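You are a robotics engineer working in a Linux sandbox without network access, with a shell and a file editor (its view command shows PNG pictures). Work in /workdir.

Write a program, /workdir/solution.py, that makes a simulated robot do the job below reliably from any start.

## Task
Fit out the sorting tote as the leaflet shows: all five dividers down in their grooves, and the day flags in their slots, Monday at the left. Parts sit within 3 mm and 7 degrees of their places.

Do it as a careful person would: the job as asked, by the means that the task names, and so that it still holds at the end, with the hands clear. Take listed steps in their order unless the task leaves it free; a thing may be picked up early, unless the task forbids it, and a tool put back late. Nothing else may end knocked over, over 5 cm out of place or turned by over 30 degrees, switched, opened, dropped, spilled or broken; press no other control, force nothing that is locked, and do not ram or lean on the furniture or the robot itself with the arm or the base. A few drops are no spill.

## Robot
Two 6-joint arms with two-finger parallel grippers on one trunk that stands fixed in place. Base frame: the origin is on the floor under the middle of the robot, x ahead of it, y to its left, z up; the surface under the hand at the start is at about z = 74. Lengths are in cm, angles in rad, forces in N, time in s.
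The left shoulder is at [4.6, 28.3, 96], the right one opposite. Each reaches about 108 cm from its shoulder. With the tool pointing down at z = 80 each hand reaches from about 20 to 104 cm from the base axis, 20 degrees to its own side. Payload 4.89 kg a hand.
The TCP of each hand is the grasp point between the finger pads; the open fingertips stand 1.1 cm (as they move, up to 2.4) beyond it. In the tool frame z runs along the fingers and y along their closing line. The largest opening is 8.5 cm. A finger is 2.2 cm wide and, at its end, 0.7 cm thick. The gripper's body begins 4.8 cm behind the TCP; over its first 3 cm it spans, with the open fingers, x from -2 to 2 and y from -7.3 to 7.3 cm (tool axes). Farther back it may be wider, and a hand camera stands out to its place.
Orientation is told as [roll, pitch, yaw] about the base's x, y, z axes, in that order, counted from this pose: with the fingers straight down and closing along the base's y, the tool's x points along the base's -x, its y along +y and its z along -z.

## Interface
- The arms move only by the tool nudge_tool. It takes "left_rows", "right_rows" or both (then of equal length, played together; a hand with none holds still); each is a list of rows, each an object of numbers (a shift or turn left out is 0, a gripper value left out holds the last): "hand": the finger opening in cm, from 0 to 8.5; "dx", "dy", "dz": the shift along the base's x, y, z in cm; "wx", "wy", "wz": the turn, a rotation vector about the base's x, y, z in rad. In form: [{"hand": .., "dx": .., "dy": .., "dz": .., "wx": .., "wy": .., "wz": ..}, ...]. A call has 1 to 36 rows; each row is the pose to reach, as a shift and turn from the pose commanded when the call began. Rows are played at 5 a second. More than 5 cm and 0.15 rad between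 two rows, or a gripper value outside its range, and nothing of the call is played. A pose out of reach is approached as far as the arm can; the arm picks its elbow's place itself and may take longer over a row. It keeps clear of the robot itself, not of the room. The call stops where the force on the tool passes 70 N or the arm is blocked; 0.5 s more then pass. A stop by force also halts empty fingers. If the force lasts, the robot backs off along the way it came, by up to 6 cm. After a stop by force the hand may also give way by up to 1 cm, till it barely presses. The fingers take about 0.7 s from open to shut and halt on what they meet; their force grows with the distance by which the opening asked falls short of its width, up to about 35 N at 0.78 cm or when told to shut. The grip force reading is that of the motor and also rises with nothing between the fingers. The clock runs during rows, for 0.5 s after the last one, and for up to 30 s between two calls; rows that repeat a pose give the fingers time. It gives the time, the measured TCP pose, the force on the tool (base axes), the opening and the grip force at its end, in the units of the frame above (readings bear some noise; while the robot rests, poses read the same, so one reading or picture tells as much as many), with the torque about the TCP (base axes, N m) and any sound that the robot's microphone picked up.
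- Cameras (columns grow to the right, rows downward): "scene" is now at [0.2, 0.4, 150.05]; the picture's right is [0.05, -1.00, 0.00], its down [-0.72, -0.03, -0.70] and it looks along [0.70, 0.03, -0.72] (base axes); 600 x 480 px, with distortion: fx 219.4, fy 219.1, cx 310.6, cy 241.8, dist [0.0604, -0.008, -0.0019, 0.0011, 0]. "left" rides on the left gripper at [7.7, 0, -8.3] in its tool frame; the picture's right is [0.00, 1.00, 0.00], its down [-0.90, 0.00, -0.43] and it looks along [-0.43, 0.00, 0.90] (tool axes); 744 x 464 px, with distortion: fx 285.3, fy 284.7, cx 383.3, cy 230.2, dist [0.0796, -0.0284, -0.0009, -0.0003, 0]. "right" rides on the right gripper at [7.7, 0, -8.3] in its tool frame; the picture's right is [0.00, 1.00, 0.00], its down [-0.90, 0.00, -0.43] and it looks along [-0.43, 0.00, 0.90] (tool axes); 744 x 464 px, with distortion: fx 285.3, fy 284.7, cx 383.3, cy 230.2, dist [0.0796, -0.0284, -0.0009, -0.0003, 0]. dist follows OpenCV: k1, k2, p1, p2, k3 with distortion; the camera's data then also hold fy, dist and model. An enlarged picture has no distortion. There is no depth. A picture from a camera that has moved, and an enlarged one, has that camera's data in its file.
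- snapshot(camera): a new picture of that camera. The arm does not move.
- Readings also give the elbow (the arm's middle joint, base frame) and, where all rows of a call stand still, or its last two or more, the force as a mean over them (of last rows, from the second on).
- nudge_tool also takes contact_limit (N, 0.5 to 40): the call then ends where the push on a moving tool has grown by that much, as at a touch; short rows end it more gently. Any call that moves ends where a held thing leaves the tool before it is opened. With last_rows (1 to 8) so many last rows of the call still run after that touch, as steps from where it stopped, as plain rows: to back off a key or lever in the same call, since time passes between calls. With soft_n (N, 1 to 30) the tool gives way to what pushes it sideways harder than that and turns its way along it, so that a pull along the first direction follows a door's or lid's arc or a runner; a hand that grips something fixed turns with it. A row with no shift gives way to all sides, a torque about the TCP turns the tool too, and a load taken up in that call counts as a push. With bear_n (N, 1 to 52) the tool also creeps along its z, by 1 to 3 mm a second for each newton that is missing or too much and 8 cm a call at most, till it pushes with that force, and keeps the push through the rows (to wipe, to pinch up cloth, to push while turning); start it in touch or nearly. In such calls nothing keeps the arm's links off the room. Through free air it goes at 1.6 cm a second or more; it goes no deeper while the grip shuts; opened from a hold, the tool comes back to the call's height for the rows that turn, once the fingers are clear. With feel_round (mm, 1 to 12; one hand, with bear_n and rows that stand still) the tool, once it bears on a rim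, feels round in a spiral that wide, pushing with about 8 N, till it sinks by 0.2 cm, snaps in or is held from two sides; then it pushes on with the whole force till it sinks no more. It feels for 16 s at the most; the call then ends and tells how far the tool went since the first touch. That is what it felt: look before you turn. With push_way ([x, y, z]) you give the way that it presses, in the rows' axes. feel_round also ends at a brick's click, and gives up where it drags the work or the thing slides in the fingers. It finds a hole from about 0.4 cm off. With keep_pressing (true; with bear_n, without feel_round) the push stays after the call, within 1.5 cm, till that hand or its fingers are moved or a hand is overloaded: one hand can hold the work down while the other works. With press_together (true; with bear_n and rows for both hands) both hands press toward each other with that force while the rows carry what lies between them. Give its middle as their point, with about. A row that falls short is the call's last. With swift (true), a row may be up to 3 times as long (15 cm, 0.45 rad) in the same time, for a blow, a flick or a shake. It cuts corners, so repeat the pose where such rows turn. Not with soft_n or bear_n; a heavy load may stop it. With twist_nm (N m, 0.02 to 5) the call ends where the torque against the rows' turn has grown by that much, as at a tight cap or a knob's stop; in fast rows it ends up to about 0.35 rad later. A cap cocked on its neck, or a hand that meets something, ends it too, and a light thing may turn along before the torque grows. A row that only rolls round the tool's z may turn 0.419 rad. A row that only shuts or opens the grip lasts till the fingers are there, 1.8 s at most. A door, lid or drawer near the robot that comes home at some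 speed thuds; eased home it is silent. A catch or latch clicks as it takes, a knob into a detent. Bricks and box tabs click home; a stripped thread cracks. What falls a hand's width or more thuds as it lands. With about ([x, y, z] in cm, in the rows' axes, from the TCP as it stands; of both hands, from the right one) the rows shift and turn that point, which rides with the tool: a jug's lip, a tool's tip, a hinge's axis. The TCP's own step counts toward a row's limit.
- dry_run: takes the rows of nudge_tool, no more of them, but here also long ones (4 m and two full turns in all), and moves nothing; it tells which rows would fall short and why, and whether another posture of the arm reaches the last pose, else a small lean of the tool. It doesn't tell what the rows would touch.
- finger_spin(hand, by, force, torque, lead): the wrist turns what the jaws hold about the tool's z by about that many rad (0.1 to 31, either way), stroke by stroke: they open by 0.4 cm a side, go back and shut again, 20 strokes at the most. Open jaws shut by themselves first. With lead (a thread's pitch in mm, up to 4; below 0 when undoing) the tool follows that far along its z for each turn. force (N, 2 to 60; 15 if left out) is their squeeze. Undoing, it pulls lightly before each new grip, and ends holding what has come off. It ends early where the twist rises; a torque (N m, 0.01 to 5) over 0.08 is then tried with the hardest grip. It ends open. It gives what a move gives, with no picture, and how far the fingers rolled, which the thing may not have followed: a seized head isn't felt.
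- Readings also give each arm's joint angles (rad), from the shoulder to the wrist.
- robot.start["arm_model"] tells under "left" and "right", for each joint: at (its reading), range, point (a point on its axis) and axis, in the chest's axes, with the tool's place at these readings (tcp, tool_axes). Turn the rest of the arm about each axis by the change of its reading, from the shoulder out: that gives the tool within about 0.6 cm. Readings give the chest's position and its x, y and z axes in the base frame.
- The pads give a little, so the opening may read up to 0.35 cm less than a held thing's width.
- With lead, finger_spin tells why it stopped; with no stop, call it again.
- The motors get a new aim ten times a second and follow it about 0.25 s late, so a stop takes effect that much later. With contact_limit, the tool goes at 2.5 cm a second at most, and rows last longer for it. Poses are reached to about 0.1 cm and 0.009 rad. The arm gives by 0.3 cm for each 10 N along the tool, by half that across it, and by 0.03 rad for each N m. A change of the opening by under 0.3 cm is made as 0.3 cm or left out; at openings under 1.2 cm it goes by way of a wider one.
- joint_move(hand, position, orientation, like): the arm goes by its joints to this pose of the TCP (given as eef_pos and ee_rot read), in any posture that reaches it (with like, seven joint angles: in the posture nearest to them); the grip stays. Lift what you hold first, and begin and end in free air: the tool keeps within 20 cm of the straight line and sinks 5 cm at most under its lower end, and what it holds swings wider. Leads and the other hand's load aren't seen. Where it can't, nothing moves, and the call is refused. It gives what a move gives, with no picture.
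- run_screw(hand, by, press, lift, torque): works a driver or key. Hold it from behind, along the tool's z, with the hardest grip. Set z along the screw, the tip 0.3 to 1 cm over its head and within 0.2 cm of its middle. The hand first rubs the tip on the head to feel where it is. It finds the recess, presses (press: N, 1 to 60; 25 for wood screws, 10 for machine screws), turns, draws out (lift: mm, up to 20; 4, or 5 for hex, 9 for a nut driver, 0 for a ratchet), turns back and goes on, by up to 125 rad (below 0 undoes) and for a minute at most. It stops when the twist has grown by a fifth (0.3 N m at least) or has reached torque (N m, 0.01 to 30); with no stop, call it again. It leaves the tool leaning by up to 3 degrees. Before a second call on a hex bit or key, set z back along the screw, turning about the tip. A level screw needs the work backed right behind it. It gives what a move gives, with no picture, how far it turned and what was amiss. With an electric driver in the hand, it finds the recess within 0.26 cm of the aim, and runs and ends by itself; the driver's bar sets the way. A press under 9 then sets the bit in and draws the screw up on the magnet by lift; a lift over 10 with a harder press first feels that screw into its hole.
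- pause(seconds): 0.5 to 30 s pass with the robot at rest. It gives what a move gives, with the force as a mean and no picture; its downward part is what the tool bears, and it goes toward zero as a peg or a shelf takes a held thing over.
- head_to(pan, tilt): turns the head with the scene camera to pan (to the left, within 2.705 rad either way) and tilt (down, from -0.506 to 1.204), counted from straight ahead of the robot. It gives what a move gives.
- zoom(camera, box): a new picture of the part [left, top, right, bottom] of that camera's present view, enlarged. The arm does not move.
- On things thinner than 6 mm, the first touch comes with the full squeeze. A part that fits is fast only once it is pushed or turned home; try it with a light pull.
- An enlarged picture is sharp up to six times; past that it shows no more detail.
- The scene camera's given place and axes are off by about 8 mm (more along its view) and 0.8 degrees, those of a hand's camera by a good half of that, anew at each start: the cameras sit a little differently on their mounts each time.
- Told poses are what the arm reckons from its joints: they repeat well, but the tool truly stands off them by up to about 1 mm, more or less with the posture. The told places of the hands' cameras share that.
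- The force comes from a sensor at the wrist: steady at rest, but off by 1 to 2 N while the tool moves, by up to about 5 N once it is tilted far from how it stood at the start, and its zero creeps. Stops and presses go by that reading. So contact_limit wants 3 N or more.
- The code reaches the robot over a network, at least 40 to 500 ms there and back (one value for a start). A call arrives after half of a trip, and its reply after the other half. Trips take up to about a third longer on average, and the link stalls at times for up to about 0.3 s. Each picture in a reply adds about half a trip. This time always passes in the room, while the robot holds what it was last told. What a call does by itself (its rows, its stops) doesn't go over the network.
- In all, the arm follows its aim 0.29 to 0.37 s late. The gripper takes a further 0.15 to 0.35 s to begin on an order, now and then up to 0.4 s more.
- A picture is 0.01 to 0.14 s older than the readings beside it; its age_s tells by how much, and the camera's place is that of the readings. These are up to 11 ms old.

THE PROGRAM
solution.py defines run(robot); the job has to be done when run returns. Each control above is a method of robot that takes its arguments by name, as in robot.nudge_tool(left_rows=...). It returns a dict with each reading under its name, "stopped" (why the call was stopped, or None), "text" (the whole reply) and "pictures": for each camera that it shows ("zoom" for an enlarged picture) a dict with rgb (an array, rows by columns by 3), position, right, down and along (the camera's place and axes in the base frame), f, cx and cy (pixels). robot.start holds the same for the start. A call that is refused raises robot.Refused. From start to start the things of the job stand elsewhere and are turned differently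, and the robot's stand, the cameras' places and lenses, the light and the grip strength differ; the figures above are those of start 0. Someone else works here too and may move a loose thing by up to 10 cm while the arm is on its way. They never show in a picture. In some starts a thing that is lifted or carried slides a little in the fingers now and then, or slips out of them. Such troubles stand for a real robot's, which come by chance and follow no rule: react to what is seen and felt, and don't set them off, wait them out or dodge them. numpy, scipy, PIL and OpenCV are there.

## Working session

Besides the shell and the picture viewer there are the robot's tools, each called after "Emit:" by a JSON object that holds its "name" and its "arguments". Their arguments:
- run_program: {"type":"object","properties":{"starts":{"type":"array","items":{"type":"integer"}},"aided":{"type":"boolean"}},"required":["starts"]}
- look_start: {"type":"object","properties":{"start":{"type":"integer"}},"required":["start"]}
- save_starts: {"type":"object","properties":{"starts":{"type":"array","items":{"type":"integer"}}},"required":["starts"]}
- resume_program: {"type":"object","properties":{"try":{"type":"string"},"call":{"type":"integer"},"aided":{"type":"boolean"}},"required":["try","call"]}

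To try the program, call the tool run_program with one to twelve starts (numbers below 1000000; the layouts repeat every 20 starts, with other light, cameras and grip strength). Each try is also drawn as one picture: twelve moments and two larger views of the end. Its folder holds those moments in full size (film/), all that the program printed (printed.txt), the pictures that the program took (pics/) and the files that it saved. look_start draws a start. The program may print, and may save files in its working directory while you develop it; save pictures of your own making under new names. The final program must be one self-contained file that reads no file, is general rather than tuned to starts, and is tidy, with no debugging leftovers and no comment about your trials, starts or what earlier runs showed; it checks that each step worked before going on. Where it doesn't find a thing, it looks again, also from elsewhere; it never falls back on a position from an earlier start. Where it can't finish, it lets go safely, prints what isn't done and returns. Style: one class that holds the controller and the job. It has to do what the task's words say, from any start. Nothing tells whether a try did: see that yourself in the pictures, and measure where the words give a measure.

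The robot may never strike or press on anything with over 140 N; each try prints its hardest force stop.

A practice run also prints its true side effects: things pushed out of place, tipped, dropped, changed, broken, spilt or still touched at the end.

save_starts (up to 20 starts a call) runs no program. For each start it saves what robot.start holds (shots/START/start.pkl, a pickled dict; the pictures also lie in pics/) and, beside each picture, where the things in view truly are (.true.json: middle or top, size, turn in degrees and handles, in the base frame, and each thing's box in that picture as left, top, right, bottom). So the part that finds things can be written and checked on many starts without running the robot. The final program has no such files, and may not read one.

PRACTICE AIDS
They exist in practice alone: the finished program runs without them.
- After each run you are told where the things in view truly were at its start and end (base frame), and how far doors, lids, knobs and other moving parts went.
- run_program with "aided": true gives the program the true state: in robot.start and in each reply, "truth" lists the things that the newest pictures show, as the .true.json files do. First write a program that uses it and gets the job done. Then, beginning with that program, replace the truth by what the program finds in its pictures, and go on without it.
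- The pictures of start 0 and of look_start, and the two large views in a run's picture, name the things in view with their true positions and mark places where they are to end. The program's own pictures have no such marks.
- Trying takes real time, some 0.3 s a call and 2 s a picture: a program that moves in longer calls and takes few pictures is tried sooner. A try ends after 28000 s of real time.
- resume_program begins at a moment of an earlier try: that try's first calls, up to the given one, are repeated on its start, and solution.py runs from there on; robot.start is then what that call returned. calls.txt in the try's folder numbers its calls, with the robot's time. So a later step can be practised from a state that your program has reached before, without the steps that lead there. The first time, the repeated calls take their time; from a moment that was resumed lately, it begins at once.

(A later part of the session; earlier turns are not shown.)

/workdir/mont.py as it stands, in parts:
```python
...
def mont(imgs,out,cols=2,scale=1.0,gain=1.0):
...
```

```bash
cd /workdir; cat dev.py; cat exp.py; cat ov.py; cat col.py; cat mont.py
```

```text
import pickle, zlib
np.set_printoptions(precision=3, suppress=True, linewidth=200)
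def fmt(T): return f"[{T[0,3]:.3f} {T[1,3]:.3f} {T[2,3]:.3f} | "+" ".join(f"{a:.4f}" for a in Rotation.from_matrix(T[:3,:3]).as_euler('xyz'))+"]"
class Spy:
    def __init__(s, robot): s.r=robot; s.start=robot.start; s.n=0; s.np=0; s.truth={}; s.Refused=robot.Refused; s.note(robot.start)
    def note(s,o):
        t=o.get('truth')
        if t: s.last=t; s.truth.update({x['name']:x for x in t})
    def __getattr__(s,name):
        def f(**k):
            o=getattr(s.r,name)(**k); s.n+=1; s.note(o)
            if name in('snapshot','zoom'):
                for p in o['pictures'].values(): p['id']=s.np
                s.np+=1
            if name=='nudge_tool':
                h='left' if 'left_rows' in k else 'right'; r=k[h+'_rows']; l=r[-1]
                extra=[x for x in o['text'].split('\n') if not x.startswith(('clock','left','right','chest','head'))]
                print(f"  #{s.n} t{o['clock']} {h[0]} n{len(r)} d({l['dx']:.2f},{l['dy']:.2f},{l['dz']:.2f}) {l.get('hand','')} cl{k.get('contact_limit','')} -> {o[h+'_eef_pos']} {o[h+'_ee_rot']} F{o[h+'_force']} T{o[h+'_ft_torque']} gap{o[h+'_finger_gap']} {o['stopped'] or ''} {' / '.join(extra)[:200]}")
            return o
        return f
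FITS=[]
_fit=fit_outlines
def fit_outlines(views,things,reach,others=(),calibrate=False):
    before=[dict(t) for t in things]
    m=_fit(views,things,reach,others,calibrate)
    FITS.append(dict(views=[{k:v for k,v in w.items() if k!='rgb'} for w in views],before=before,after=[dict(t) for t in things],reach=reach,others=others,calibrate=calibrate,mount=m))
    for t in things: print(f" fit{len(FITS)-1} {[w['id'] for w in views]} {t['kind']} {t['colour']} {fmt(t['pose'])} seen {t['seen']} share {t['share']:.2f} sp {t['spread']}")
    if calibrate: print('  mount',fmt(m))
    return m
class Exp(ToteFitter):
    def look(s,c,points=None):
        v=super().look(c,points); v['white']=s.white[c]; return v
    def tp(s,t,foot=True): 
        a=np.radians(t['yaw']); 
        return upright(t['centre'][0],t['centre'][1],t['foot_top_z'][0],a)
    def go(s):
        R=s.robot; T=R.truth
        s.tote=s.tp(T['sorting tote'])@upright(0,0,0,np.pi/2)
        shorts=sorted([s.tp(t) for t in R.start['truth'] if t['name']=='short divider'],key=lambda p:p[1,3])
        parts=[('long','grey',s.tp(T['long divider']),upright(GROOVE_X,0,FLOOR,-np.pi/2))]
        parts+=[('short','grey',p,upright(GROOVE_X,(k-1.5)*BAY,FLOOR)) for k,p in enumerate(shorts)]
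        parts+=[('flag',c,s.tp(T[c+' day flag'])@upright(0,0,0,np.pi),upright(SLOT_X,(2-k)*BAY,FLAG_FOOT,np.pi/2)) for k,c in enumerate(DAYS)]
        s.park('left'); s.calibrate('right'); s.park('right'); s.calibrate('left')
        for kind,col,p,place in parts:
            hand='right' if kind=='flag' else 'left'; other='left' if kind=='flag' else 'right'
            print('==',kind,col)
            if col=='red': s.park('left')
            hold={'long':upright(0,0,5.8),'short':upright(-2.1,0,5.8),'flag':upright(0,0,4.6)}[kind]
            s.move(hand,upright(0,0,7)@p@upright(0,0,hold[2,3])@upright(1.5 if kind!='flag' else 4,0,0),2.6)
            corners=np.array([[x,y,z] for b in BOXES[kind] for x in b[:2] for y in b[2:4] for z in b[4:]])
            v=s.look(hand); b=body(kind,col,p,(1,1,.05,.003,.003,.1)); s.fit([v],[b],.5); p=b['pose']
            s.move(hand,upright(0,0,4)@p@hold); s.settle(hand,upright(0,0,4)@p@hold)
            s.move(hand,p@hold,speed=2.5,contact_limit=6); s.settle(hand,p@hold)
            s.grip(hand,0)
            inh=inv(s.pose(hand))@p; inh=frame((inh[0,3],0,inh[2,3]),(0,turn_of(inh)[1],0)); print('inhand0',fmt(inh))
            s.move(hand,upright(0,0,8.5)@s.pose(hand),speed=6)
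            hover={'long':6.0,'short':6.8,'flag':3.0}[kind]
            s.move(hand,upright(0,0,hover+2)@s.tote@place@inv(inh))
            s.move(hand,upright(0,0,hover)@s.tote@place@inv(inh))
            if kind=='short':
                s.move(other,s.tote@place@upright(-1,-17,14,np.pi/2)@frame(turn=(0,-0.5,0)))
            H=s.pose(hand); P=apply(H@inh,corners)
            vs=[s.look(hand)]
            near=corners[corners[:,0]<0]
            vs.append(s.look(hand,np.r_[apply(H@inh,near),[H[:3,3]]]) if kind!='long' else s.look(hand,apply(H,[[-8,0,0],[0,0,0]])))
            tc=apply(s.tote,[[x,y,5] for x in(-8.2,8.2) for y in(-16,16)])
            vs.append(s.look(other) if kind=='short' else s.look('scene',np.r_[P,tc]))
            if kind=='short': vs[-1]['give']=np.array([.15]*3+[.003]*3)
            for sub in (vs[:2],vs):
                t=body('tote','blue',s.tote,(1,1,.03,0,0,.05)); b=body(kind,col,H@inh,(.3,.08,.3,.005,.05,.005)); s.fit(sub,[t,b],.5)
                print('inhand',fmt(inv(H)@b['pose']),'rel',fmt(inv(t['pose']@place)@b['pose']))
            s.tote=t['pose']; inh=inv(H)@b['pose']
            seat=s.tote@place@inv(inh); rim=RIM-place[2,3]
            at=lambda z:upright(0,0,z)@seat
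            s.move(hand,at(hover-.3)); s.settle(hand,at(hover-.3))
            if kind=='short': s.move(hand,at(rim+.25),speed=1.2,contact_limit=4)
            else: s.move(hand,at(rim+.25),speed=2)
            s.settle(hand,at(rim+.25))
            print('rel at rim',fmt(inv(s.tote@place)@s.pose(hand)@inh))
            ok=s.move(hand,at(rim-.7),speed=.5,contact_limit=4); print('ENTER',ok,fmt(inv(s.tote@place)@s.pose(hand)@inh))
            if not ok:
                s.look(hand); s.look('scene',np.r_[P,tc])
            ok=s.move(hand,at(-.6),speed=1.0,contact_limit=12); print('DOWN',ok,fmt(inv(s.tote@place)@s.pose(hand)@inh))
            s.play(hand,np.zeros((3,6)))
            s.grip(hand,2.2); s.move(hand,upright(0,0,9)@s.pose(hand))
            v=s.look(hand); t=body('tote','blue',s.tote,(1,1,.03,0,0,.05)); b=body(kind,col,s.tote@place,(.1,.1,.3,.01,.02,.01)); s.fit([v],[t,b],.4); s.tote=t['pose']
            print('seated',fmt(inv(s.tote@place)@b['pose']))
            s.placed.append((kind,place))
        s.park('right')
def run(robot):
    try: Exp(Spy(robot)).go()
    finally: pickle.dump(FITS,open('fits.pkl','wb'))
import sys,glob,pickle,re,os,numpy as np,cv2
exec(open('head.py').read()); exec(open('fitting.py').read())
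from mont import mont
def pics(run): return [f for f in sorted(glob.glob(run+'/pics/*.png')) if not os.path.basename(f).startswith('000')]
def load(run):
    F=pickle.load(open(run+'/fits.pkl','rb')); return F,pics(run)
def fill(v,P):
    v=dict(v); v['raw']=cv2.imread(P[v['id']])[...,::-1].copy(); v['rgb']=v['raw'].astype(np.float32)/v['white']; return v
def draw(v,things,others,mount=np.eye(4)):
    im=v['raw'].copy(); cam=v.get('fitted',v['pose']@mount)
    for t in things:
        hid=[(u['pose'],BOXES[u['kind']]) for u in things if u is not t]
        pts,px,n=outline(v,cam,t,[*hid,*others,*v['hands']])
        if not len(pts): continue
        m=find_edges(v,t['colour'],px,n,np.full(len(px),2.5))
        for p,e in zip(px,m): cv2.circle(im,tuple(np.round(p*8).astype(int)),6,(0,255,0) if abs(e)<1 else (255,255,0) if np.isfinite(e) else (255,0,0),-1,shift=3)
    return im
if __name__=='__main__':
    run=sys.argv[1]; F,P=load(run); ims=[]
    for a in sys.argv[2:]:
        if a[0]=='p': ims.append((cv2.imread(P[int(a[1:])])[...,::-1].copy(),a)); continue
        f=F[int(a)]
        for v in f['views']: v=fill(v,P); ims.append((draw(v,f['after'],f['others'],f['mount']),f"fit{a} p{v['id']}"))
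    n=len(ims); mont(ims,'v/m.jpg',3 if n>4 else 2,0.8 if n>4 else 1,1.2)
from geo import *
import json
def truth(s):
    T={}
    for c in('scene','left','right'):
        for t in json.load(open(f'shots/{s}/pics/000_{c}.true.json'))['things']: T[t['name']]=t
    return T
def lc(c): c=np.asarray(c,float)+2; return np.round([np.log(c[0]/c[1]),np.log(c[2]/c[1])],2)
if __name__=='__main__':
  for s in range(20):
    d=pickle.load(open(f'shots/{s}/start.pkl','rb')); T=truth(s); out=[]
    for c in('left','right'):
        p=d['pictures'][c]; im=p['rgb']; Ti=np.linalg.inv(camT(p))
        def at(P,r=2):
            uv=proj(p,ap(Ti,P)); u,v=int(uv[0]),int(uv[1])
            if not(r<u<744-r and r<v<464-r): return np.zeros(3)
            return np.median(im[v-r:v+r+1,u-r:u+r+1].reshape(-1,3),0)
        t=T['sorting tote']['centre']; sg=1 if c=='left' else -1
        w=at([t[0]-11,t[1]+sg*14,74],5); b=at([t[0],t[1]+sg*9,74.5],4)
        out.append(f"{c[0]} wood {w.astype(int)} {lc(w)} blue {lc(b)}")
        if c=='left':
            g=at(np.array(T['long divider']['centre'])+[-11,0,0],2); out.append(f"grey {int(g[1])} {lc(g)}")
        else:
            for n in('red','orange','yellow','green','purple'):
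                q=np.array(T[n+' day flag']['centre'])+[0,0,1.5]; uv=proj(p,ap(Ti,q)).astype(int); w=im[max(uv[1]-9,0):uv[1]+10,max(uv[0]-9,0):uv[0]+10].reshape(-1,3)
                if len(w):
                    h=cv2.cvtColor(w[None],cv2.COLOR_RGB2HSV)[0]; k=h[:,1]>=np.percentile(h[:,1],80); m=np.median(w[k],0); out.append(f"{n[0]}{lc(m)}")
    print(s,' '.join(out).replace('  ',' '))
import pickle,sys,numpy as np,cv2
def mont(imgs,out,cols=2,scale=1.0,gain=1.0):
    H=max(i.shape[0] for i,_ in imgs); W=max(i.shape[1] for i,_ in imgs)
    rows=(len(imgs)+cols-1)//cols
    M=np.zeros((rows*H,cols*W,3),np.uint8)
    for k,(i,n) in enumerate(imgs):
        i=np.clip(255*(i/255.)**(1/gain),0,255).astype(np.uint8).copy()
        cv2.putText(i,n,(5,18),0,0.6,(255,255,0),2)
        M[(k//cols)*H:(k//cols)*H+i.shape[0],(k%cols)*W:(k%cols)*W+i.shape[1]]=i
    if scale!=1: M=cv2.resize(M,None,fx=scale,fy=scale,interpolation=cv2.INTER_AREA)
    cv2.imwrite(out,M[...,::-1])
if __name__=='__main__':
    L=pickle.load(open(sys.argv[1],'rb'))
    mont([(L[n]['rgb'],n) for n in sys.argv[3:]],'v/m.png',2,1.0,float(sys.argv[2]))
```

View /workdir/start0/pics/000_scene.png

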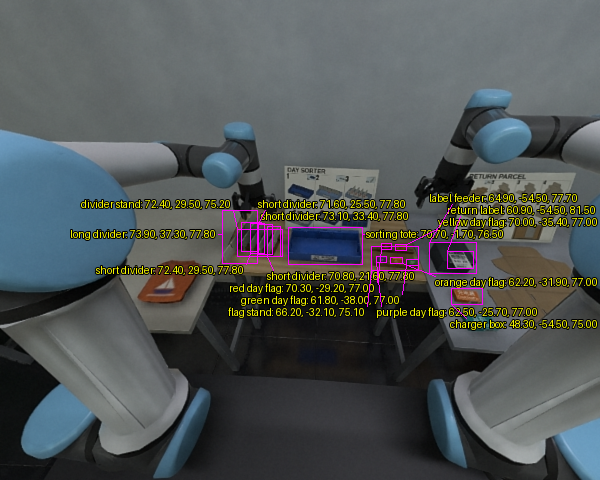

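```bash
cd /workdir; python3 -c "
import cv2,numpy as np
from mont import mont
ims=[]
for s in (3,11):
  for c in ('left','right'):
    ims.append((cv2.imread(f'shots/{s}/pics/000_{c}.png')[...,::-1].copy(),f'{s} {c}'))
mont(ims,'v/m.jpg',2,1,1)
"; ls runs/004_start0; cat shots/3/pics/000_scene.true.json | head -c 3500; cat geo.py
```

```text
calls.txt
film
film.png
fits.pkl
pics
printed.txt
solution.py
{"time_s": 0.0, "things": [{"name": "sorting tote", "centre": [64.8, -1.2, 76.5], "size": [31.8, 16.4, 5.0], "yaw": -89.0, "tilt": 0, "foot_top_z": [74.0, 79.0], "box": [275, 233, 352, 269]}, {"name": "long divider", "centre": [70.4, 37.4, 77.8], "size": [30.9, 0.4, 6.0], "yaw": -2.0, "tilt": 0, "foot_top_z": [74.8, 80.8], "box": [214, 210, 240, 268]}, {"name": "short divider", "centre": [70.2, 33.4, 77.8], "size": [13.9, 0.4, 6.0], "yaw": -2.0, "tilt": 0, "foot_top_z": [74.8, 80.8], "box": [231, 222, 243, 253]}, {"name": "short divider", "centre": [70.1, 29.4, 77.8], "size": [13.9, 0.4, 6.0], "yaw": -2.0, "tilt": 0, "foot_top_z": [74.8, 80.8], "box": [240, 222, 252, 253]}, {"name": "short divider", "centre": [69.9, 25.4, 77.8], "size": [13.9, 0.4, 6.0], "yaw": -2.0, "tilt": 0, "foot_top_z": [74.8, 80.8], "box": [250, 223, 260, 254]}, {"name": "short divider", "centre": [69.8, 21.4, 77.8], "size": [13.9, 0.4, 6.0], "yaw": -2.0, "tilt": 0, "foot_top_z": [74.8, 80.8], "box": [259, 223, 268, 254]}, {"name": "red day flag", "centre": [65.3, -25.5, 77.0], "size": [3.8, 0.8, 4.2], "yaw": -59.0, "tilt": 0, "foot_top_z": [74.9, 79.1], "box": [365, 245, 373, 253]}, {"name": "orange day flag", "centre": [60.0, -32.3, 77.0], "size": [3.8, 0.8, 4.2], "yaw": -59.0, "tilt": 0, "foot_top_z": [74.9, 79.1], "box": [382, 255, 391, 263]}, {"name": "yellow day flag", "centre": [68.5, -30.8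, 77.0], "size": [3.8, 0.8, 4.2], "yaw": -59.0, "tilt": 0, "foot_top_z": [74.9, 79.1], "box": [375, 240, 383, 248]}, {"name": "green day flag", "centre": [63.2, -37.6, 77.0], "size": [3.8, 0.8, 4.2], "yaw": -59.0, "tilt": 0, "foot_top_z": [74.9, 79.1], "box": [393, 249, 402, 257]}, {"name": "purple day flag", "centre": [56.8, -27.0, 77.0], "size": [3.8, 0.8, 4.2], "yaw": -59.0, "tilt": 0, "foot_top_z": [74.9, 79.1], "box": [371, 260, 380, 269]}, {"name": "flag stand", "centre": [63.5, -30.2, 75.1], "size": [18.0, 10.0, 2.3], "yaw": -59.0, "tilt": 0, "foot_top_z": [74.0, 76.3], "box": [355, 240, 403, 274]}, {"name": "return label", "centre": [55.9, -54.5, 81.5], "size": [6.0, 8.5, 0.0], "yaw": -90.0, "tilt": 0, "foot_top_z": [81.4, 81.6], "box": [438, 254, 463, 272]}, {"name": "label feeder", "centre": [59.9, -54.5, 77.7], "size": [12.0, 11.8, 7.5], "yaw": -90.0, "tilt": 0, "foot_top_z": [74.0, 81.5], "box": [419, 244, 467, 276]}, {"name": "leaflet", "centre": [85.7, -9.9, 88.2], "size": [42.0, 15.5, 28.3], "yaw": -89.0, "tilt": 0, "foot_top_z": [74.0, 102.3], "box": [287, 167, 385, 234]}, {"name": "charger box", "centre": [43.3, -54.5, 75.0], "size": [8.0, 4.6, 2.0], "yaw": -94.0, "tilt": 0, "foot_top_z": [74.0, 76.0], "box": [441, 293, 472, 308]}]}import numpy as np, cv2, pickle
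from scipy.spatial.transform import Rotation as Rot
from scipy.optimize import least_squares
from scipy.ndimage import map_coordinates, gaussian_filter1d
def pose(p,rv=(0,0,0)):
    T=np.eye(4); T[:3,:3]=Rot.from_rotvec(rv).as_matrix(); T[:3,3]=p; return T
def d6(v): return pose(v[:3],v[3:6])
def camT(p):
    T=np.eye(4); R=np.c_[p['right'],p['down'],p['along']]; u,s,v=np.linalg.svd(R); T[:3,:3]=u@v; T[:3,3]=p['position']; return T
def ap(T,P): return np.asarray(P)@T[:3,:3].T+T[:3,3]
def proj(p,C,fs=1):
    x=C[...,0]/C[...,2]; y=C[...,1]/C[...,2]
    if 'dist' in p:
        k1,k2,p1,p2,k3=p['dist']; r=x*x+y*y; g=1+k1*r+k2*r*r+k3*r**3
        x,y=x*g+2*p1*x*y+p2*(r+2*x*x),y*g+p1*(r+2*y*y)+2*p2*x*y
    return np.stack([p['f']*fs*x+p['cx'],p.get('fy',p['f'])*fs*y+p['cy']],-1)
def rectify(p,Tc,To,us,vs,fn):
    U,V=np.meshgrid(us,vs); P=fn(U,V); C=ap(np.linalg.inv(Tc)@To,P); uv=proj(p,C).astype(np.float32)
    bad=(C[...,2]<1)|(np.hypot(C[...,0],C[...,1])>1.7*C[...,2]); uv[bad]=-10
    return cv2.remap(p['rgb'],uv[...,0],uv[...,1],cv2.INTER_CUBIC)
```

View /workdir/v/m.jpg

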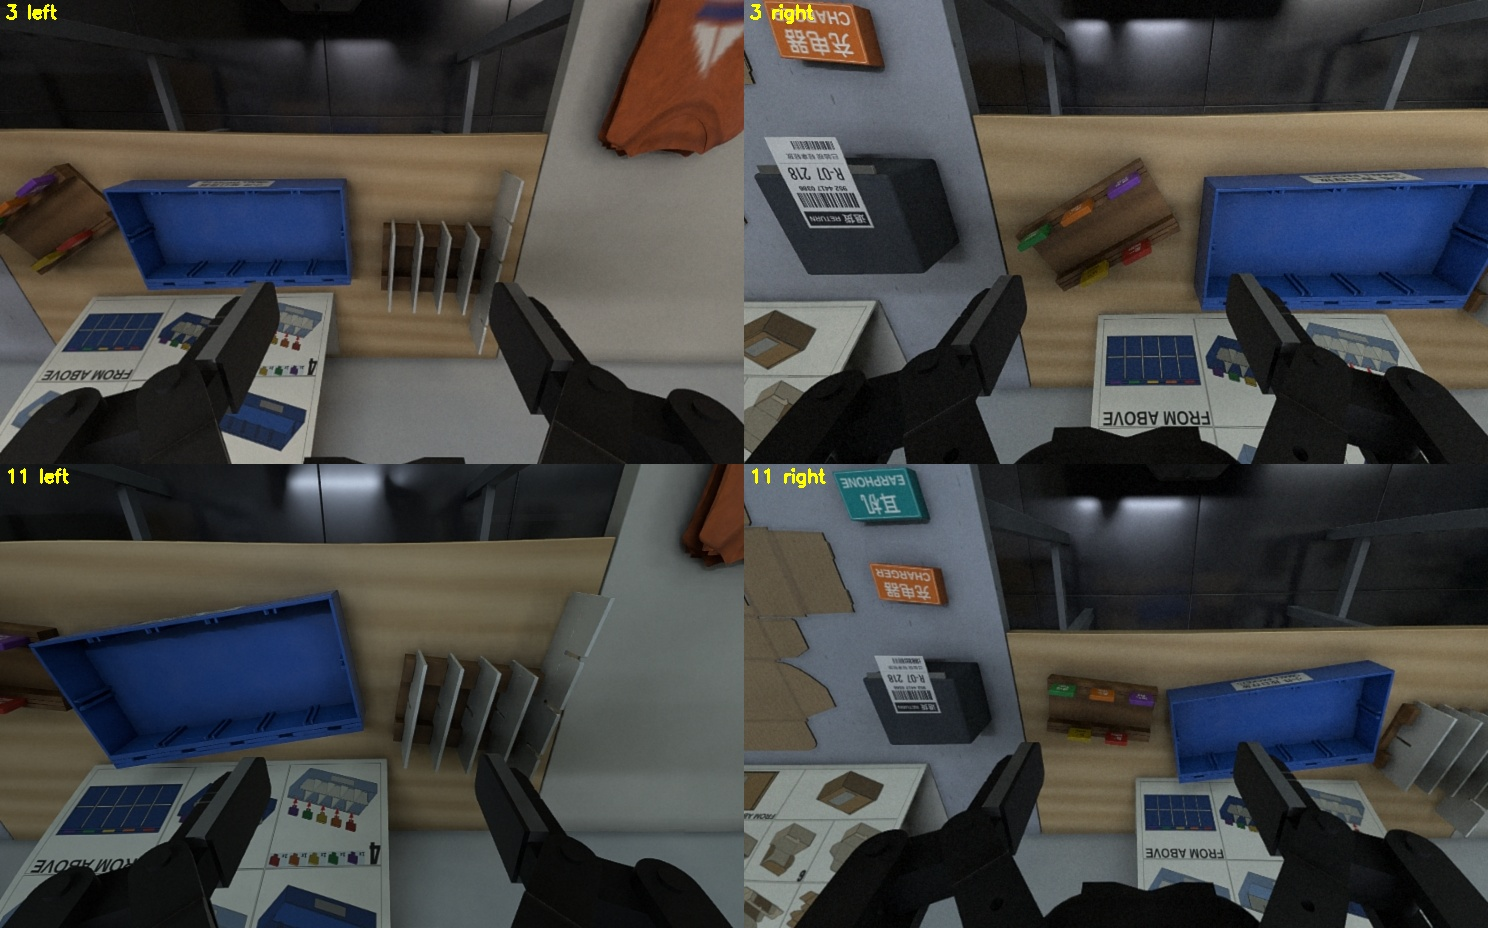

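```bash
cd /workdir; grep -n "==\|fit.*tote\|ENTER\|DOWN" runs/004_start0/printed.txt | cut -c1-170 | head -90; ls runs/004_start0/film
```

```text
6: fit0 [0, 1, 2, 3] tote blue [70.669 -1.685 73.991 | -0.0000 0.0000 -0.0145] seen 533 share 0.98 sp [0.024 0.027 0.067 0.    0.    0.007]
13: fit1 [4, 5, 6, 7] tote blue [70.732 -1.779 73.998 | -0.0000 -0.0000 -0.0235] seen 530 share 0.99 sp [0.024 0.027 0.067 0.    0.    0.007]
15:== long grey
33: fit3 [9, 10] tote blue [70.769 -1.773 73.983 | -0.0000 -0.0000 -0.0225] seen 157 share 1.00 sp [0.035 1.    0.021 0.    0.    0.001]
36: fit4 [9, 10, 11] tote blue [70.771 -1.774 73.984 | -0.0000 -0.0000 -0.0225] seen 221 share 0.74 sp [0.035 1.    0.021 0.    0.    0.001]
51:ENTER True [-0.013 -0.003 3.932 | -0.0024 0.0023 0.0023]
53:DOWN False [0.034 0.010 0.062 | -0.0004 -0.0007 -0.0027]
57: fit5 [12] tote blue [70.775 -1.773 73.987 | -0.0000 -0.0000 -0.0229] seen 94 share 1.00 sp [0.036 1.    0.022 0.    0.    0.001]
60:== short grey
75: fit7 [14, 15] tote blue [70.757 -1.742 73.986 | -0.0000 -0.0000 -0.0224] seen 75 share 1.00 sp [0.04  0.037 0.024 0.    0.    0.001]
78: fit8 [14, 15, 16] tote blue [70.761 -1.735 73.987 | -0.0000 -0.0000 -0.0219] seen 160 share 0.99 sp [0.039 0.036 0.023 0.    0.    0.001]
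93:ENTER False [-0.079 0.011 4.596 | -0.0003 0.0101 0.0046]
95:DOWN False [-0.001 -0.030 4.238 | -0.0023 0.0001 0.0046]
99: fit9 [19] tote blue [70.748 -1.772 73.980 | -0.0000 -0.0000 -0.0226] seen 133 share 0.98 sp [0.039 0.039 0.023 0.    0.    0.001]
102:== short grey
121: fit11 [21, 22] tote blue [70.750 -1.755 73.984 | -0.0000 -0.0000 -0.0223] seen 91 share 0.99 sp [0.034 0.041 0.022 0.    0.    0.001]
124: fit12 [21, 22, 23] tote blue [70.749 -1.745 73.985 | -0.0000 -0.0000 -0.0221] seen 170 share 0.84 sp [0.034 0.04  0.022 0.    0.    0.001]
139:ENTER False [-0.000 -0.036 4.388 | 0.0015 0.0003 -0.0014]
141:DOWN False [0.049 -0.032 4.077 | -0.0005 0.0053 0.0006]
145: fit13 [26] tote blue [70.721 -1.771 73.989 | -0.0000 -0.0000 -0.0222] seen 138 share 0.97 sp [0.038 0.041 0.022 0.    0.    0.001]
148:== short grey
167: fit15 [28, 29] tote blue [70.729 -1.791 73.995 | -0.0000 -0.0000 -0.0223] seen 78 share 0.87 sp [0.034 0.041 0.022 0.    0.    0.001]
170: fit16 [28, 29, 30] tote blue [70.733 -1.780 73.993 | -0.0000 -0.0000 -0.0217] seen 163 share 0.71 sp [0.034 0.039 0.022 0.    0.    0.001]
185:ENTER True [-0.054 0.032 3.870 | 0.0017 0.0025 -0.0004]
187:DOWN False [-0.002 0.025 0.015 | 0.0017 0.0005 0.0006]
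191: fit17 [31] tote blue [70.727 -1.768 73.994 | -0.0000 -0.0000 -0.0218] seen 98 share 0.97 sp [0.035 0.042 0.022 0.    0.    0.001]
194:== short grey
213: fit19 [33, 34] tote blue [70.717 -1.770 73.995 | -0.0000 -0.0000 -0.0216] seen 66 share 0.89 sp [0.047 0.038 0.03  0.    0.    0.002]
216: fit20 [33, 34, 35] tote blue [70.756 -1.758 73.995 | -0.0000 -0.0000 -0.0189] seen 157 share 0.74 sp [0.041 0.036 0.029 0.    0.    0.002]
231:ENTER True [0.010 0.007 3.865 | 0.0036 -0.0049 0.0027]
233:DOWN False [-0.006 0.010 0.012 | -0.0024 0.0010 0.0017]
237: fit21 [36] tote blue [70.664 -1.782 73.998 | -0.0000 -0.0000 -0.0233] seen 60 share 0.87 sp [0.039 0.038 0.024 0.    0.    0.001]
240:== flag red
259: fit23 [38, 39] tote blue [70.700 -1.746 73.998 | -0.0000 -0.0000 -0.0138] seen 94 share 0.99 sp [0.034 0.038 0.023 0.    0.    0.002]
262: fit24 [38, 39, 40] tote blue [70.699 -1.743 73.995 | -0.0000 -0.0000 -0.0137] seen 169 share 0.60 sp [0.034 0.038 0.022 0.    0.    0.002]
277:ENTER False [0.053 0.004 1.210 | -0.0028 0.0034 -0.0013]
279:DOWN True [-0.020 -0.004 0.030 | 0.0002 -0.0026 -0.0024]
283: fit25 [43] tote blue [70.694 -1.826 73.984 | -0.0000 -0.0000 -0.0148] seen 111 share 0.97 sp [0.037 0.04  0.023 0.    0.    0.002]
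286:== flag orange
304: fit27 [45, 46] tote blue [70.694 -1.826 73.984 | -0.0000 -0.0000 -0.0148] seen 0 share 0.00 sp [1.   1.   0.03 0.   0.   0.05]
307: fit28 [45, 46, 47] tote blue [70.700 -1.847 73.984 | -0.0000 -0.0000 -0.0072] seen 25 share 0.10 sp [0.978 0.944 0.03  0.    0.    0.021]
322:ENTER False [0.016 0.067 1.080 | 0.0003 0.0051 0.0079]
324:DOWN False [0.098 -0.192 0.770 | -0.0017 0.0051 0.0089]
328: fit29 [50] tote blue [70.701 -1.674 73.984 | -0.0000 -0.0000 -0.0093] seen 1 share 0.01 sp [1.    0.232 0.03  0.    0.    0.049]
331:== flag yellow
349: fit31 [52, 53] tote blue [70.701 -1.674 73.984 | -0.0000 -0.0000 -0.0093] seen 0 share 0.00 sp [1.   1.   0.03 0.   0.   0.05]
352: fit32 [52, 53, 54] tote blue [71.282 -1.646 73.984 | -0.0000 -0.0000 -0.0268] seen 26 share 0.11 sp [0.131 0.947 0.03  0.    0.    0.021]
363:ENTER True [-0.022 -0.031 0.702 | 0.0008 -0.0016 0.0006]
365:DOWN True [-0.019 -0.090 -0.059 | -0.0012 0.0024 -0.0014]
369: fit33 [55] tote blue [71.282 -1.646 73.984 | -0.0000 -0.0000 -0.0268] seen 0 share 0.00 sp [1.   1.   0.03 0.   0.   0.05]
372:== flag green
390: fit35 [57, 58] tote blue [71.282 -1.646 73.984 | -0.0000 -0.0000 -0.0268] seen 0 share 0.00 sp [1.   1.   0.03 0.   0.   0.05]
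393: fit36 [57, 58, 59] tote blue [71.047 -1.639 73.984 | -0.0000 -0.0000 -0.0316] seen 22 share 0.09 sp [0.372 0.951 0.03  0.    0.    0.021]
408:ENTER True [-0.003 -0.062 0.678 | 0.0034 0.0013 -0.0005]
410:DOWN True [-0.006 0.038 -0.592 | 0.0034 0.0013 -0.0005]
414: fit37 [60] tote blue [71.047 -1.639 73.984 | -0.0000 -0.0000 -0.0316] seen 0 share 0.00 sp [1.   1.   0.03 0.   0.   0.05]
417:== flag purple
433: fit39 [62, 63] tote blue [71.047 -1.639 73.984 | -0.0000 -0.0000 -0.0316] seen 0 share 0.00 sp [1.   1.   0.03 0.   0.   0.05]
436: fit40 [62, 63, 64] tote blue [71.047 -1.648 73.984 | -0.0000 -0.0000 -0.0310] seen 20 share 0.10 sp [1.    0.951 0.03  0.    0.    0.021]
451:ENTER True [0.013 0.054 0.765 | 0.0063 -0.0017 0.0015]
453:DOWN True [0.029 -0.013 -0.645 | -0.0017 -0.0027 0.0015]
457: fit41 [65] tote blue [71.047 -1.648 73.984 | -0.0000 -0.0000 -0.0310] seen 0 share 0.00 sp [1.   1.   0.03 0.   0.   0.05]
00_0s.png
01_33s.png
02_58s.png
03_89s.png
04_112s.png
05_143s.png
06_183s.png
07_226s.png
08_286s.png
09_378s.png
10_469s.png
11_579s.png
```

```bash
cd /workdir; python3 -c "
import cv2,numpy as np,glob
from mont import mont
fs=sorted(glob.glob('runs/004_start0/film/*.png'))
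ims=[(cv2.imread(f)[...,::-1].copy(),f[-12:]) for f in (fs[0],fs[7],fs[8],fs[9],fs[10],fs[11])]
print(ims[0][0].shape)
mont(ims,'v/m.jpg',3,0.8,1)
"; sed -n 280,306p runs/004_start0/printed.txt | cut -c1-220; tail -20 runs/004_start0/printed.txt | cut -c1-250
```

```text
(400, 640, 3)
  #232 t369.3 r n3 d(0.00,0.00,0.00)  cl -> [78.07, 10.59, 82.1] [0.003, 0.004, 1.554] F[-0.6, 2.2, 10.5] T[-0.1, 0.09, -0.01] gap0.8  
  #233 t371.1 r n1 d(0.00,0.00,0.00) 2.2 cl -> [78.07, 10.59, 82.09] [0.003, 0.004, 1.554] F[0.4, -0.3, 0.3] T[0.03, 0.08, 0.01] gap2.21  
  #234 t372.9 r n5 d(0.00,0.00,9.00)  cl -> [78.03, 10.57, 90.47] [0.003, 0.004, 1.555] F[0.5, -0.2, -0.1] T[0.01, 0.08, -0.01] gap2.21  
 fit25 [43] tote blue [70.694 -1.826 73.984 | -0.0000 -0.0000 -0.0148] seen 111 share 0.97 sp [0.037 0.04  0.023 0.    0.    0.002]
 fit25 [43] flag red [78.036 10.439 77.495 | -0.0014 -0.0126 1.5566] seen 75 share 0.55 sp [0.079 0.048 0.151 0.009 0.018 0.005]
seated [-0.008 0.040 -0.089 | -0.0014 -0.0126 0.0006]
== flag orange
  #236 t377.9 r n19 d(-15.62,-38.48,-3.97) 2.6 cl -> [62.49, -27.93, 86.54] [0.003, -0.001, 1.52] F[0.5, -0.3, -0.1] T[0.03, 0.09, -0.01] gap2.59  
 fit26 [44] flag orange [62.187 -31.809 74.899 | 0.0015 0.0000 1.5019] seen 115 share 0.79 sp [0.038 0.037 0.049 0.003 0.003 0.005]
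  #238 t379.8 r n4 d(-0.30,-3.88,-3.04)  cl -> [62.19, -31.82, 83.5] [0.005, -0.002, 1.502] F[0.0, 0.0, 0.4] T[-0.03, 0.02, 0.01] gap2.59  
  #239 t381.1 r n2 d(0.00,0.01,-0.00)  cl -> [62.18, -31.81, 83.5] [-0.004, -0.002, 1.501] F[0.0, -0.2, 0.5] T[0.0, 0.03, 0.0] gap2.59  
  #240 t382.3 r n2 d(0.01,0.00,-0.00)  cl -> [62.18, -31.8, 83.5] [0.005, -0.002, 1.501] F[0.0, 0.1, 0.4] T[-0.03, 0.01, 0.01] gap2.59  
  #241 t383.5 r n2 d(0.01,-0.01,-0.00)  cl -> [62.19, -31.8, 83.5] [0.003, 0.007, 1.501] F[0.4, 0.0, 0.8] T[-0.01, 0.08, 0.01] gap2.59  
  #242 t384.7 r n2 d(0.00,-0.01,-0.00)  cl -> [62.18, -31.8, 83.51] [-0.004, -0.002, 1.501] F[0.2, 0.2, 0.4] T[-0.05, 0.04, 0.0] gap2.59  
  #243 t387.6 r n10 d(0.01,-0.01,-4.01)  cl6 -> [62.13, -31.79, 79.44] [0.004, -0.002, 1.506] F[0.6, 0.0, 0.6] T[-0.03, 0.11, 0.03] gap2.59  
  #244 t388.8 r n2 d(0.06,-0.02,0.06)  cl -> [62.24, -31.9, 79.54] [0.004, -0.002, 1.506] F[0.0, -0.5, 0.4] T[0.04, 0.01, 0.0] gap2.59  
  #245 t390.0 r n2 d(-0.05,0.09,-0.04)  cl -> [62.23, -31.78, 79.53] [0.004, -0.002, 1.498] F[-0.1, -0.5, 0.2] T[0.05, -0.01, -0.02] gap2.59  
  #246 t391.2 r n2 d(-0.04,-0.03,-0.03)  cl -> [62.13, -31.81, 79.47] [-0.007, 0.005, 1.497] F[0.2, -0.6, 0.2] T[0.06, 0.04, 0.0] gap2.59  
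  #247 t392.5 r n2 d(0.06,0.00,0.03)  cl -> [62.14, -31.82, 79.46] [0.004, -0.001, 1.506] F[-0.1, -0.3, 0.1] T[0.03, 0.01, -0.01] gap2.59  
  #248 t394.1 r n1 d(0.00,0.00,0.00) 0.0 cl -> [62.24, -31.81, 79.46] [0.004, -0.001, 1.506] F[0.1, -0.4, 0.1] T[0.06, 0.03, -0.01] gap0.8  
inhand0 [-0.007 0.000 -4.561 | 0.0000 0.0010 0.0000]
  #249 t396.7 r n9 d(0.00,0.00,8.50)  cl -> [62.19, -31.79, 88.0] [0.004, -0.001, 1.506] F[0.4, -0.3, -0.4] T[0.02, 0.07, -0.01] gap0.8  
  #250 t401.2 r n18 d(15.79,36.05,-0.86)  cl -> [77.97, 4.28, 87.06] [0.0, 0.0, 1.555] F[0.4, -0.9, 0.2] T[0.1, 0.06, 0.0] gap0.8  
  #251 t402.4 r n2 d(0.01,-0.02,-1.92)  cl -> [77.99, 4.25, 85.32] [-0.001, 0.001, 1.557] F[1.6, -0.4, 2.1] T[0.0, 0.0, 0.03] gap0.8  
 fit27 [45, 46] tote blue [70.694 -1.826 73.984 | -0.0000 -0.0000 -0.0148] seen 0 share 0.00 sp [1.   1.   0.03 0.   0.   0.05]
 fit27 [45, 46] flag orange [78.014 4.385 80.555 | -0.0007 -0.0029 1.5575] seen 71 share 0.49 sp [0.105 0.034 0.111 0.004 0.036 0.005]
inhand [0.140 -0.017 -4.765 | 0.0003 -0.0039 0.0005] rel [0.129 -0.027 2.971 | -0.0007 -0.0029 0.0015]
  #358 t554.8 r n2 d(-0.01,0.00,0.04)  cl -> [77.85, -14.32, 85.0] [0.007, -0.007, 1.536] F[0.6, -0.2, 0.4] T[0.01, 0.08, 0.03] gap0.8  
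  #359 t556.1 r n2 d(0.00,0.01,0.06)  cl -> [77.82, -14.3, 85.12] [-0.003, 0.002, 1.536] F[0.1, -0.1, 0.1] T[-0.01, 0.0, 0.01] gap0.8  
  #360 t557.3 r n2 d(0.03,-0.01,-0.06)  cl -> [77.84, -14.34, 85.03] [-0.002, -0.007, 1.545] F[0.3, -0.1, 0.1] T[-0.01, 0.05, 0.02] gap0.8  
  #361 t558.9 r n4 d(0.01,0.03,-1.02)  cl -> [77.91, -14.26, 84.04] [0.005, 0.002, 1.535] F[0.2, -0.5, 0.9] T[0.05, 0.04, 0.01] gap0.8  
  #362 t560.1 r n2 d(-0.06,-0.05,-0.03)  cl -> [77.84, -14.34, 83.98] [-0.002, -0.006, 1.543] F[0.2, 0.1, 0.5] T[-0.01, 0.04, 0.02] gap0.8  
  #363 t561.4 r n2 d(0.01,0.03,0.03)  cl -> [77.84, -14.32, 83.99] [0.009, -0.003, 1.541] F[-0.1, -0.4, 0.4] T[0.04, 0.0, 0.02] gap0.8  
  #364 t562.6 r n2 d(0.01,0.01,0.02)  cl -> [77.84, -14.31, 84.01] [-0.002, 0.004, 1.532] F[0.4, -0.3, 0.4] T[0.06, 0.07, 0.01] gap0.8  
  #365 t563.8 r n2 d(0.01,0.00,0.00)  cl -> [77.84, -14.31, 84.01] [-0.002, -0.005, 1.541] F[0.6, -0.3, 0.3] T[0.03, 0.1, 0.02] gap0.8  
rel at rim [0.008 -0.004 1.645 | -0.0037 -0.0027 0.0015]
  #366 t566.9 r n11 d(0.01,0.00,-0.95)  cl4 -> [77.83, -14.3, 83.13] [0.008, -0.004, 1.541] F[-0.1, -0.1, 1.0] T[0.0, 0.01, 0.03] gap0.8  
ENTER True [0.013 0.054 0.765 | 0.0063 -0.0017 0.0015]
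  #367 t569.3 r n8 d(0.02,-0.01,-1.37)  cl12 -> [77.86, -14.29, 81.72] [0.0, -0.005, 1.541] F[0.1, -0.3, 1.0] T[0.02, 0.04, 0.0] gap0.8  
DOWN True [0.029 -0.013 -0.645 | -0.0017 -0.0027 0.0015]
  #368 t570.7 r n3 d(0.00,0.00,0.00)  cl -> [77.87, -14.29, 81.73] [0.0, -0.005, 1.541] F[0.1, -0.4, 0.8] T[0.05, 0.03, 0.0] gap0.8  
  #369 t572.1 r n1 d(0.00,0.00,0.00) 2.2 cl -> [77.87, -14.29, 81.73] [0.0, -0.005, 1.541] F[0.0, -0.3, 0.8] T[0.02, 0.01, 0.0] gap2.21  
  #370 t574.0 r n5 d(0.00,0.00,9.00)  cl -> [77.86, -14.28, 90.75] [0.0, -0.005, 1.541] F[0.4, -0.1, 0.0] T[0.01, 0.07, -0.01] gap2.21  
 fit41 [65] tote blue [71.047 -1.648 73.984 | -0.0000 -0.0000 -0.0310] seen 0 share 0.00 sp [1.   1.   0.03 0.   0.   0.05]
 fit41 [65] flag purple [77.876 -14.168 77.569 | 0.0041 0.0087 1.5397] seen 64 share 0.44 sp [0.089 0.042 0.298 0.006 0.019 0.008]
seated [0.078 -0.014 -0.015 | 0.0041 0.0087 -0.0000]
  #372 t578.7 r n18 d(-27.86,-20.37,7.25)  cl -> [50.02, -34.65, 97.95] [0.0, 0.0, 0.002] F[0.6, -0.1, 0.0] T[0.01, 0.11, 0.01] gap2.21  
```

View /workdir/v/m.jpg

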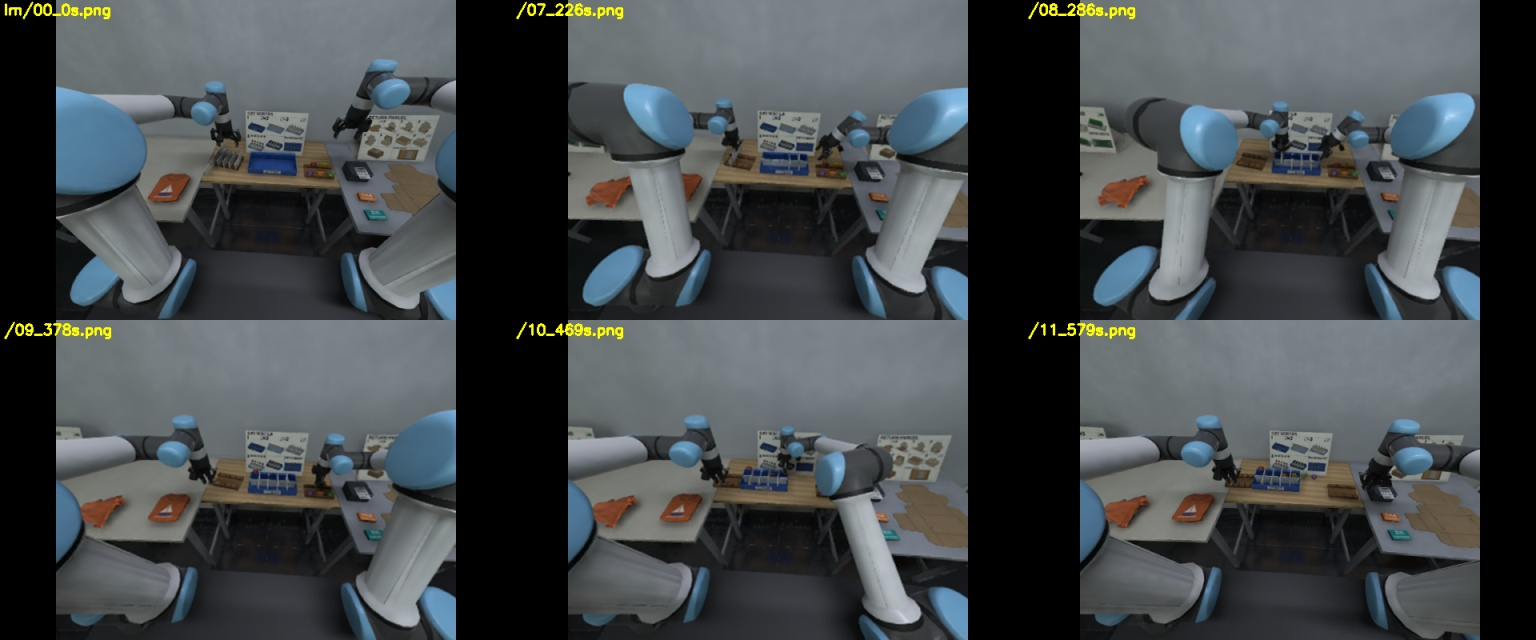

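```bash
cd /workdir; python3 ov.py runs/004_start0 p43 p45 p47 p54
```

```text
(no output)
```

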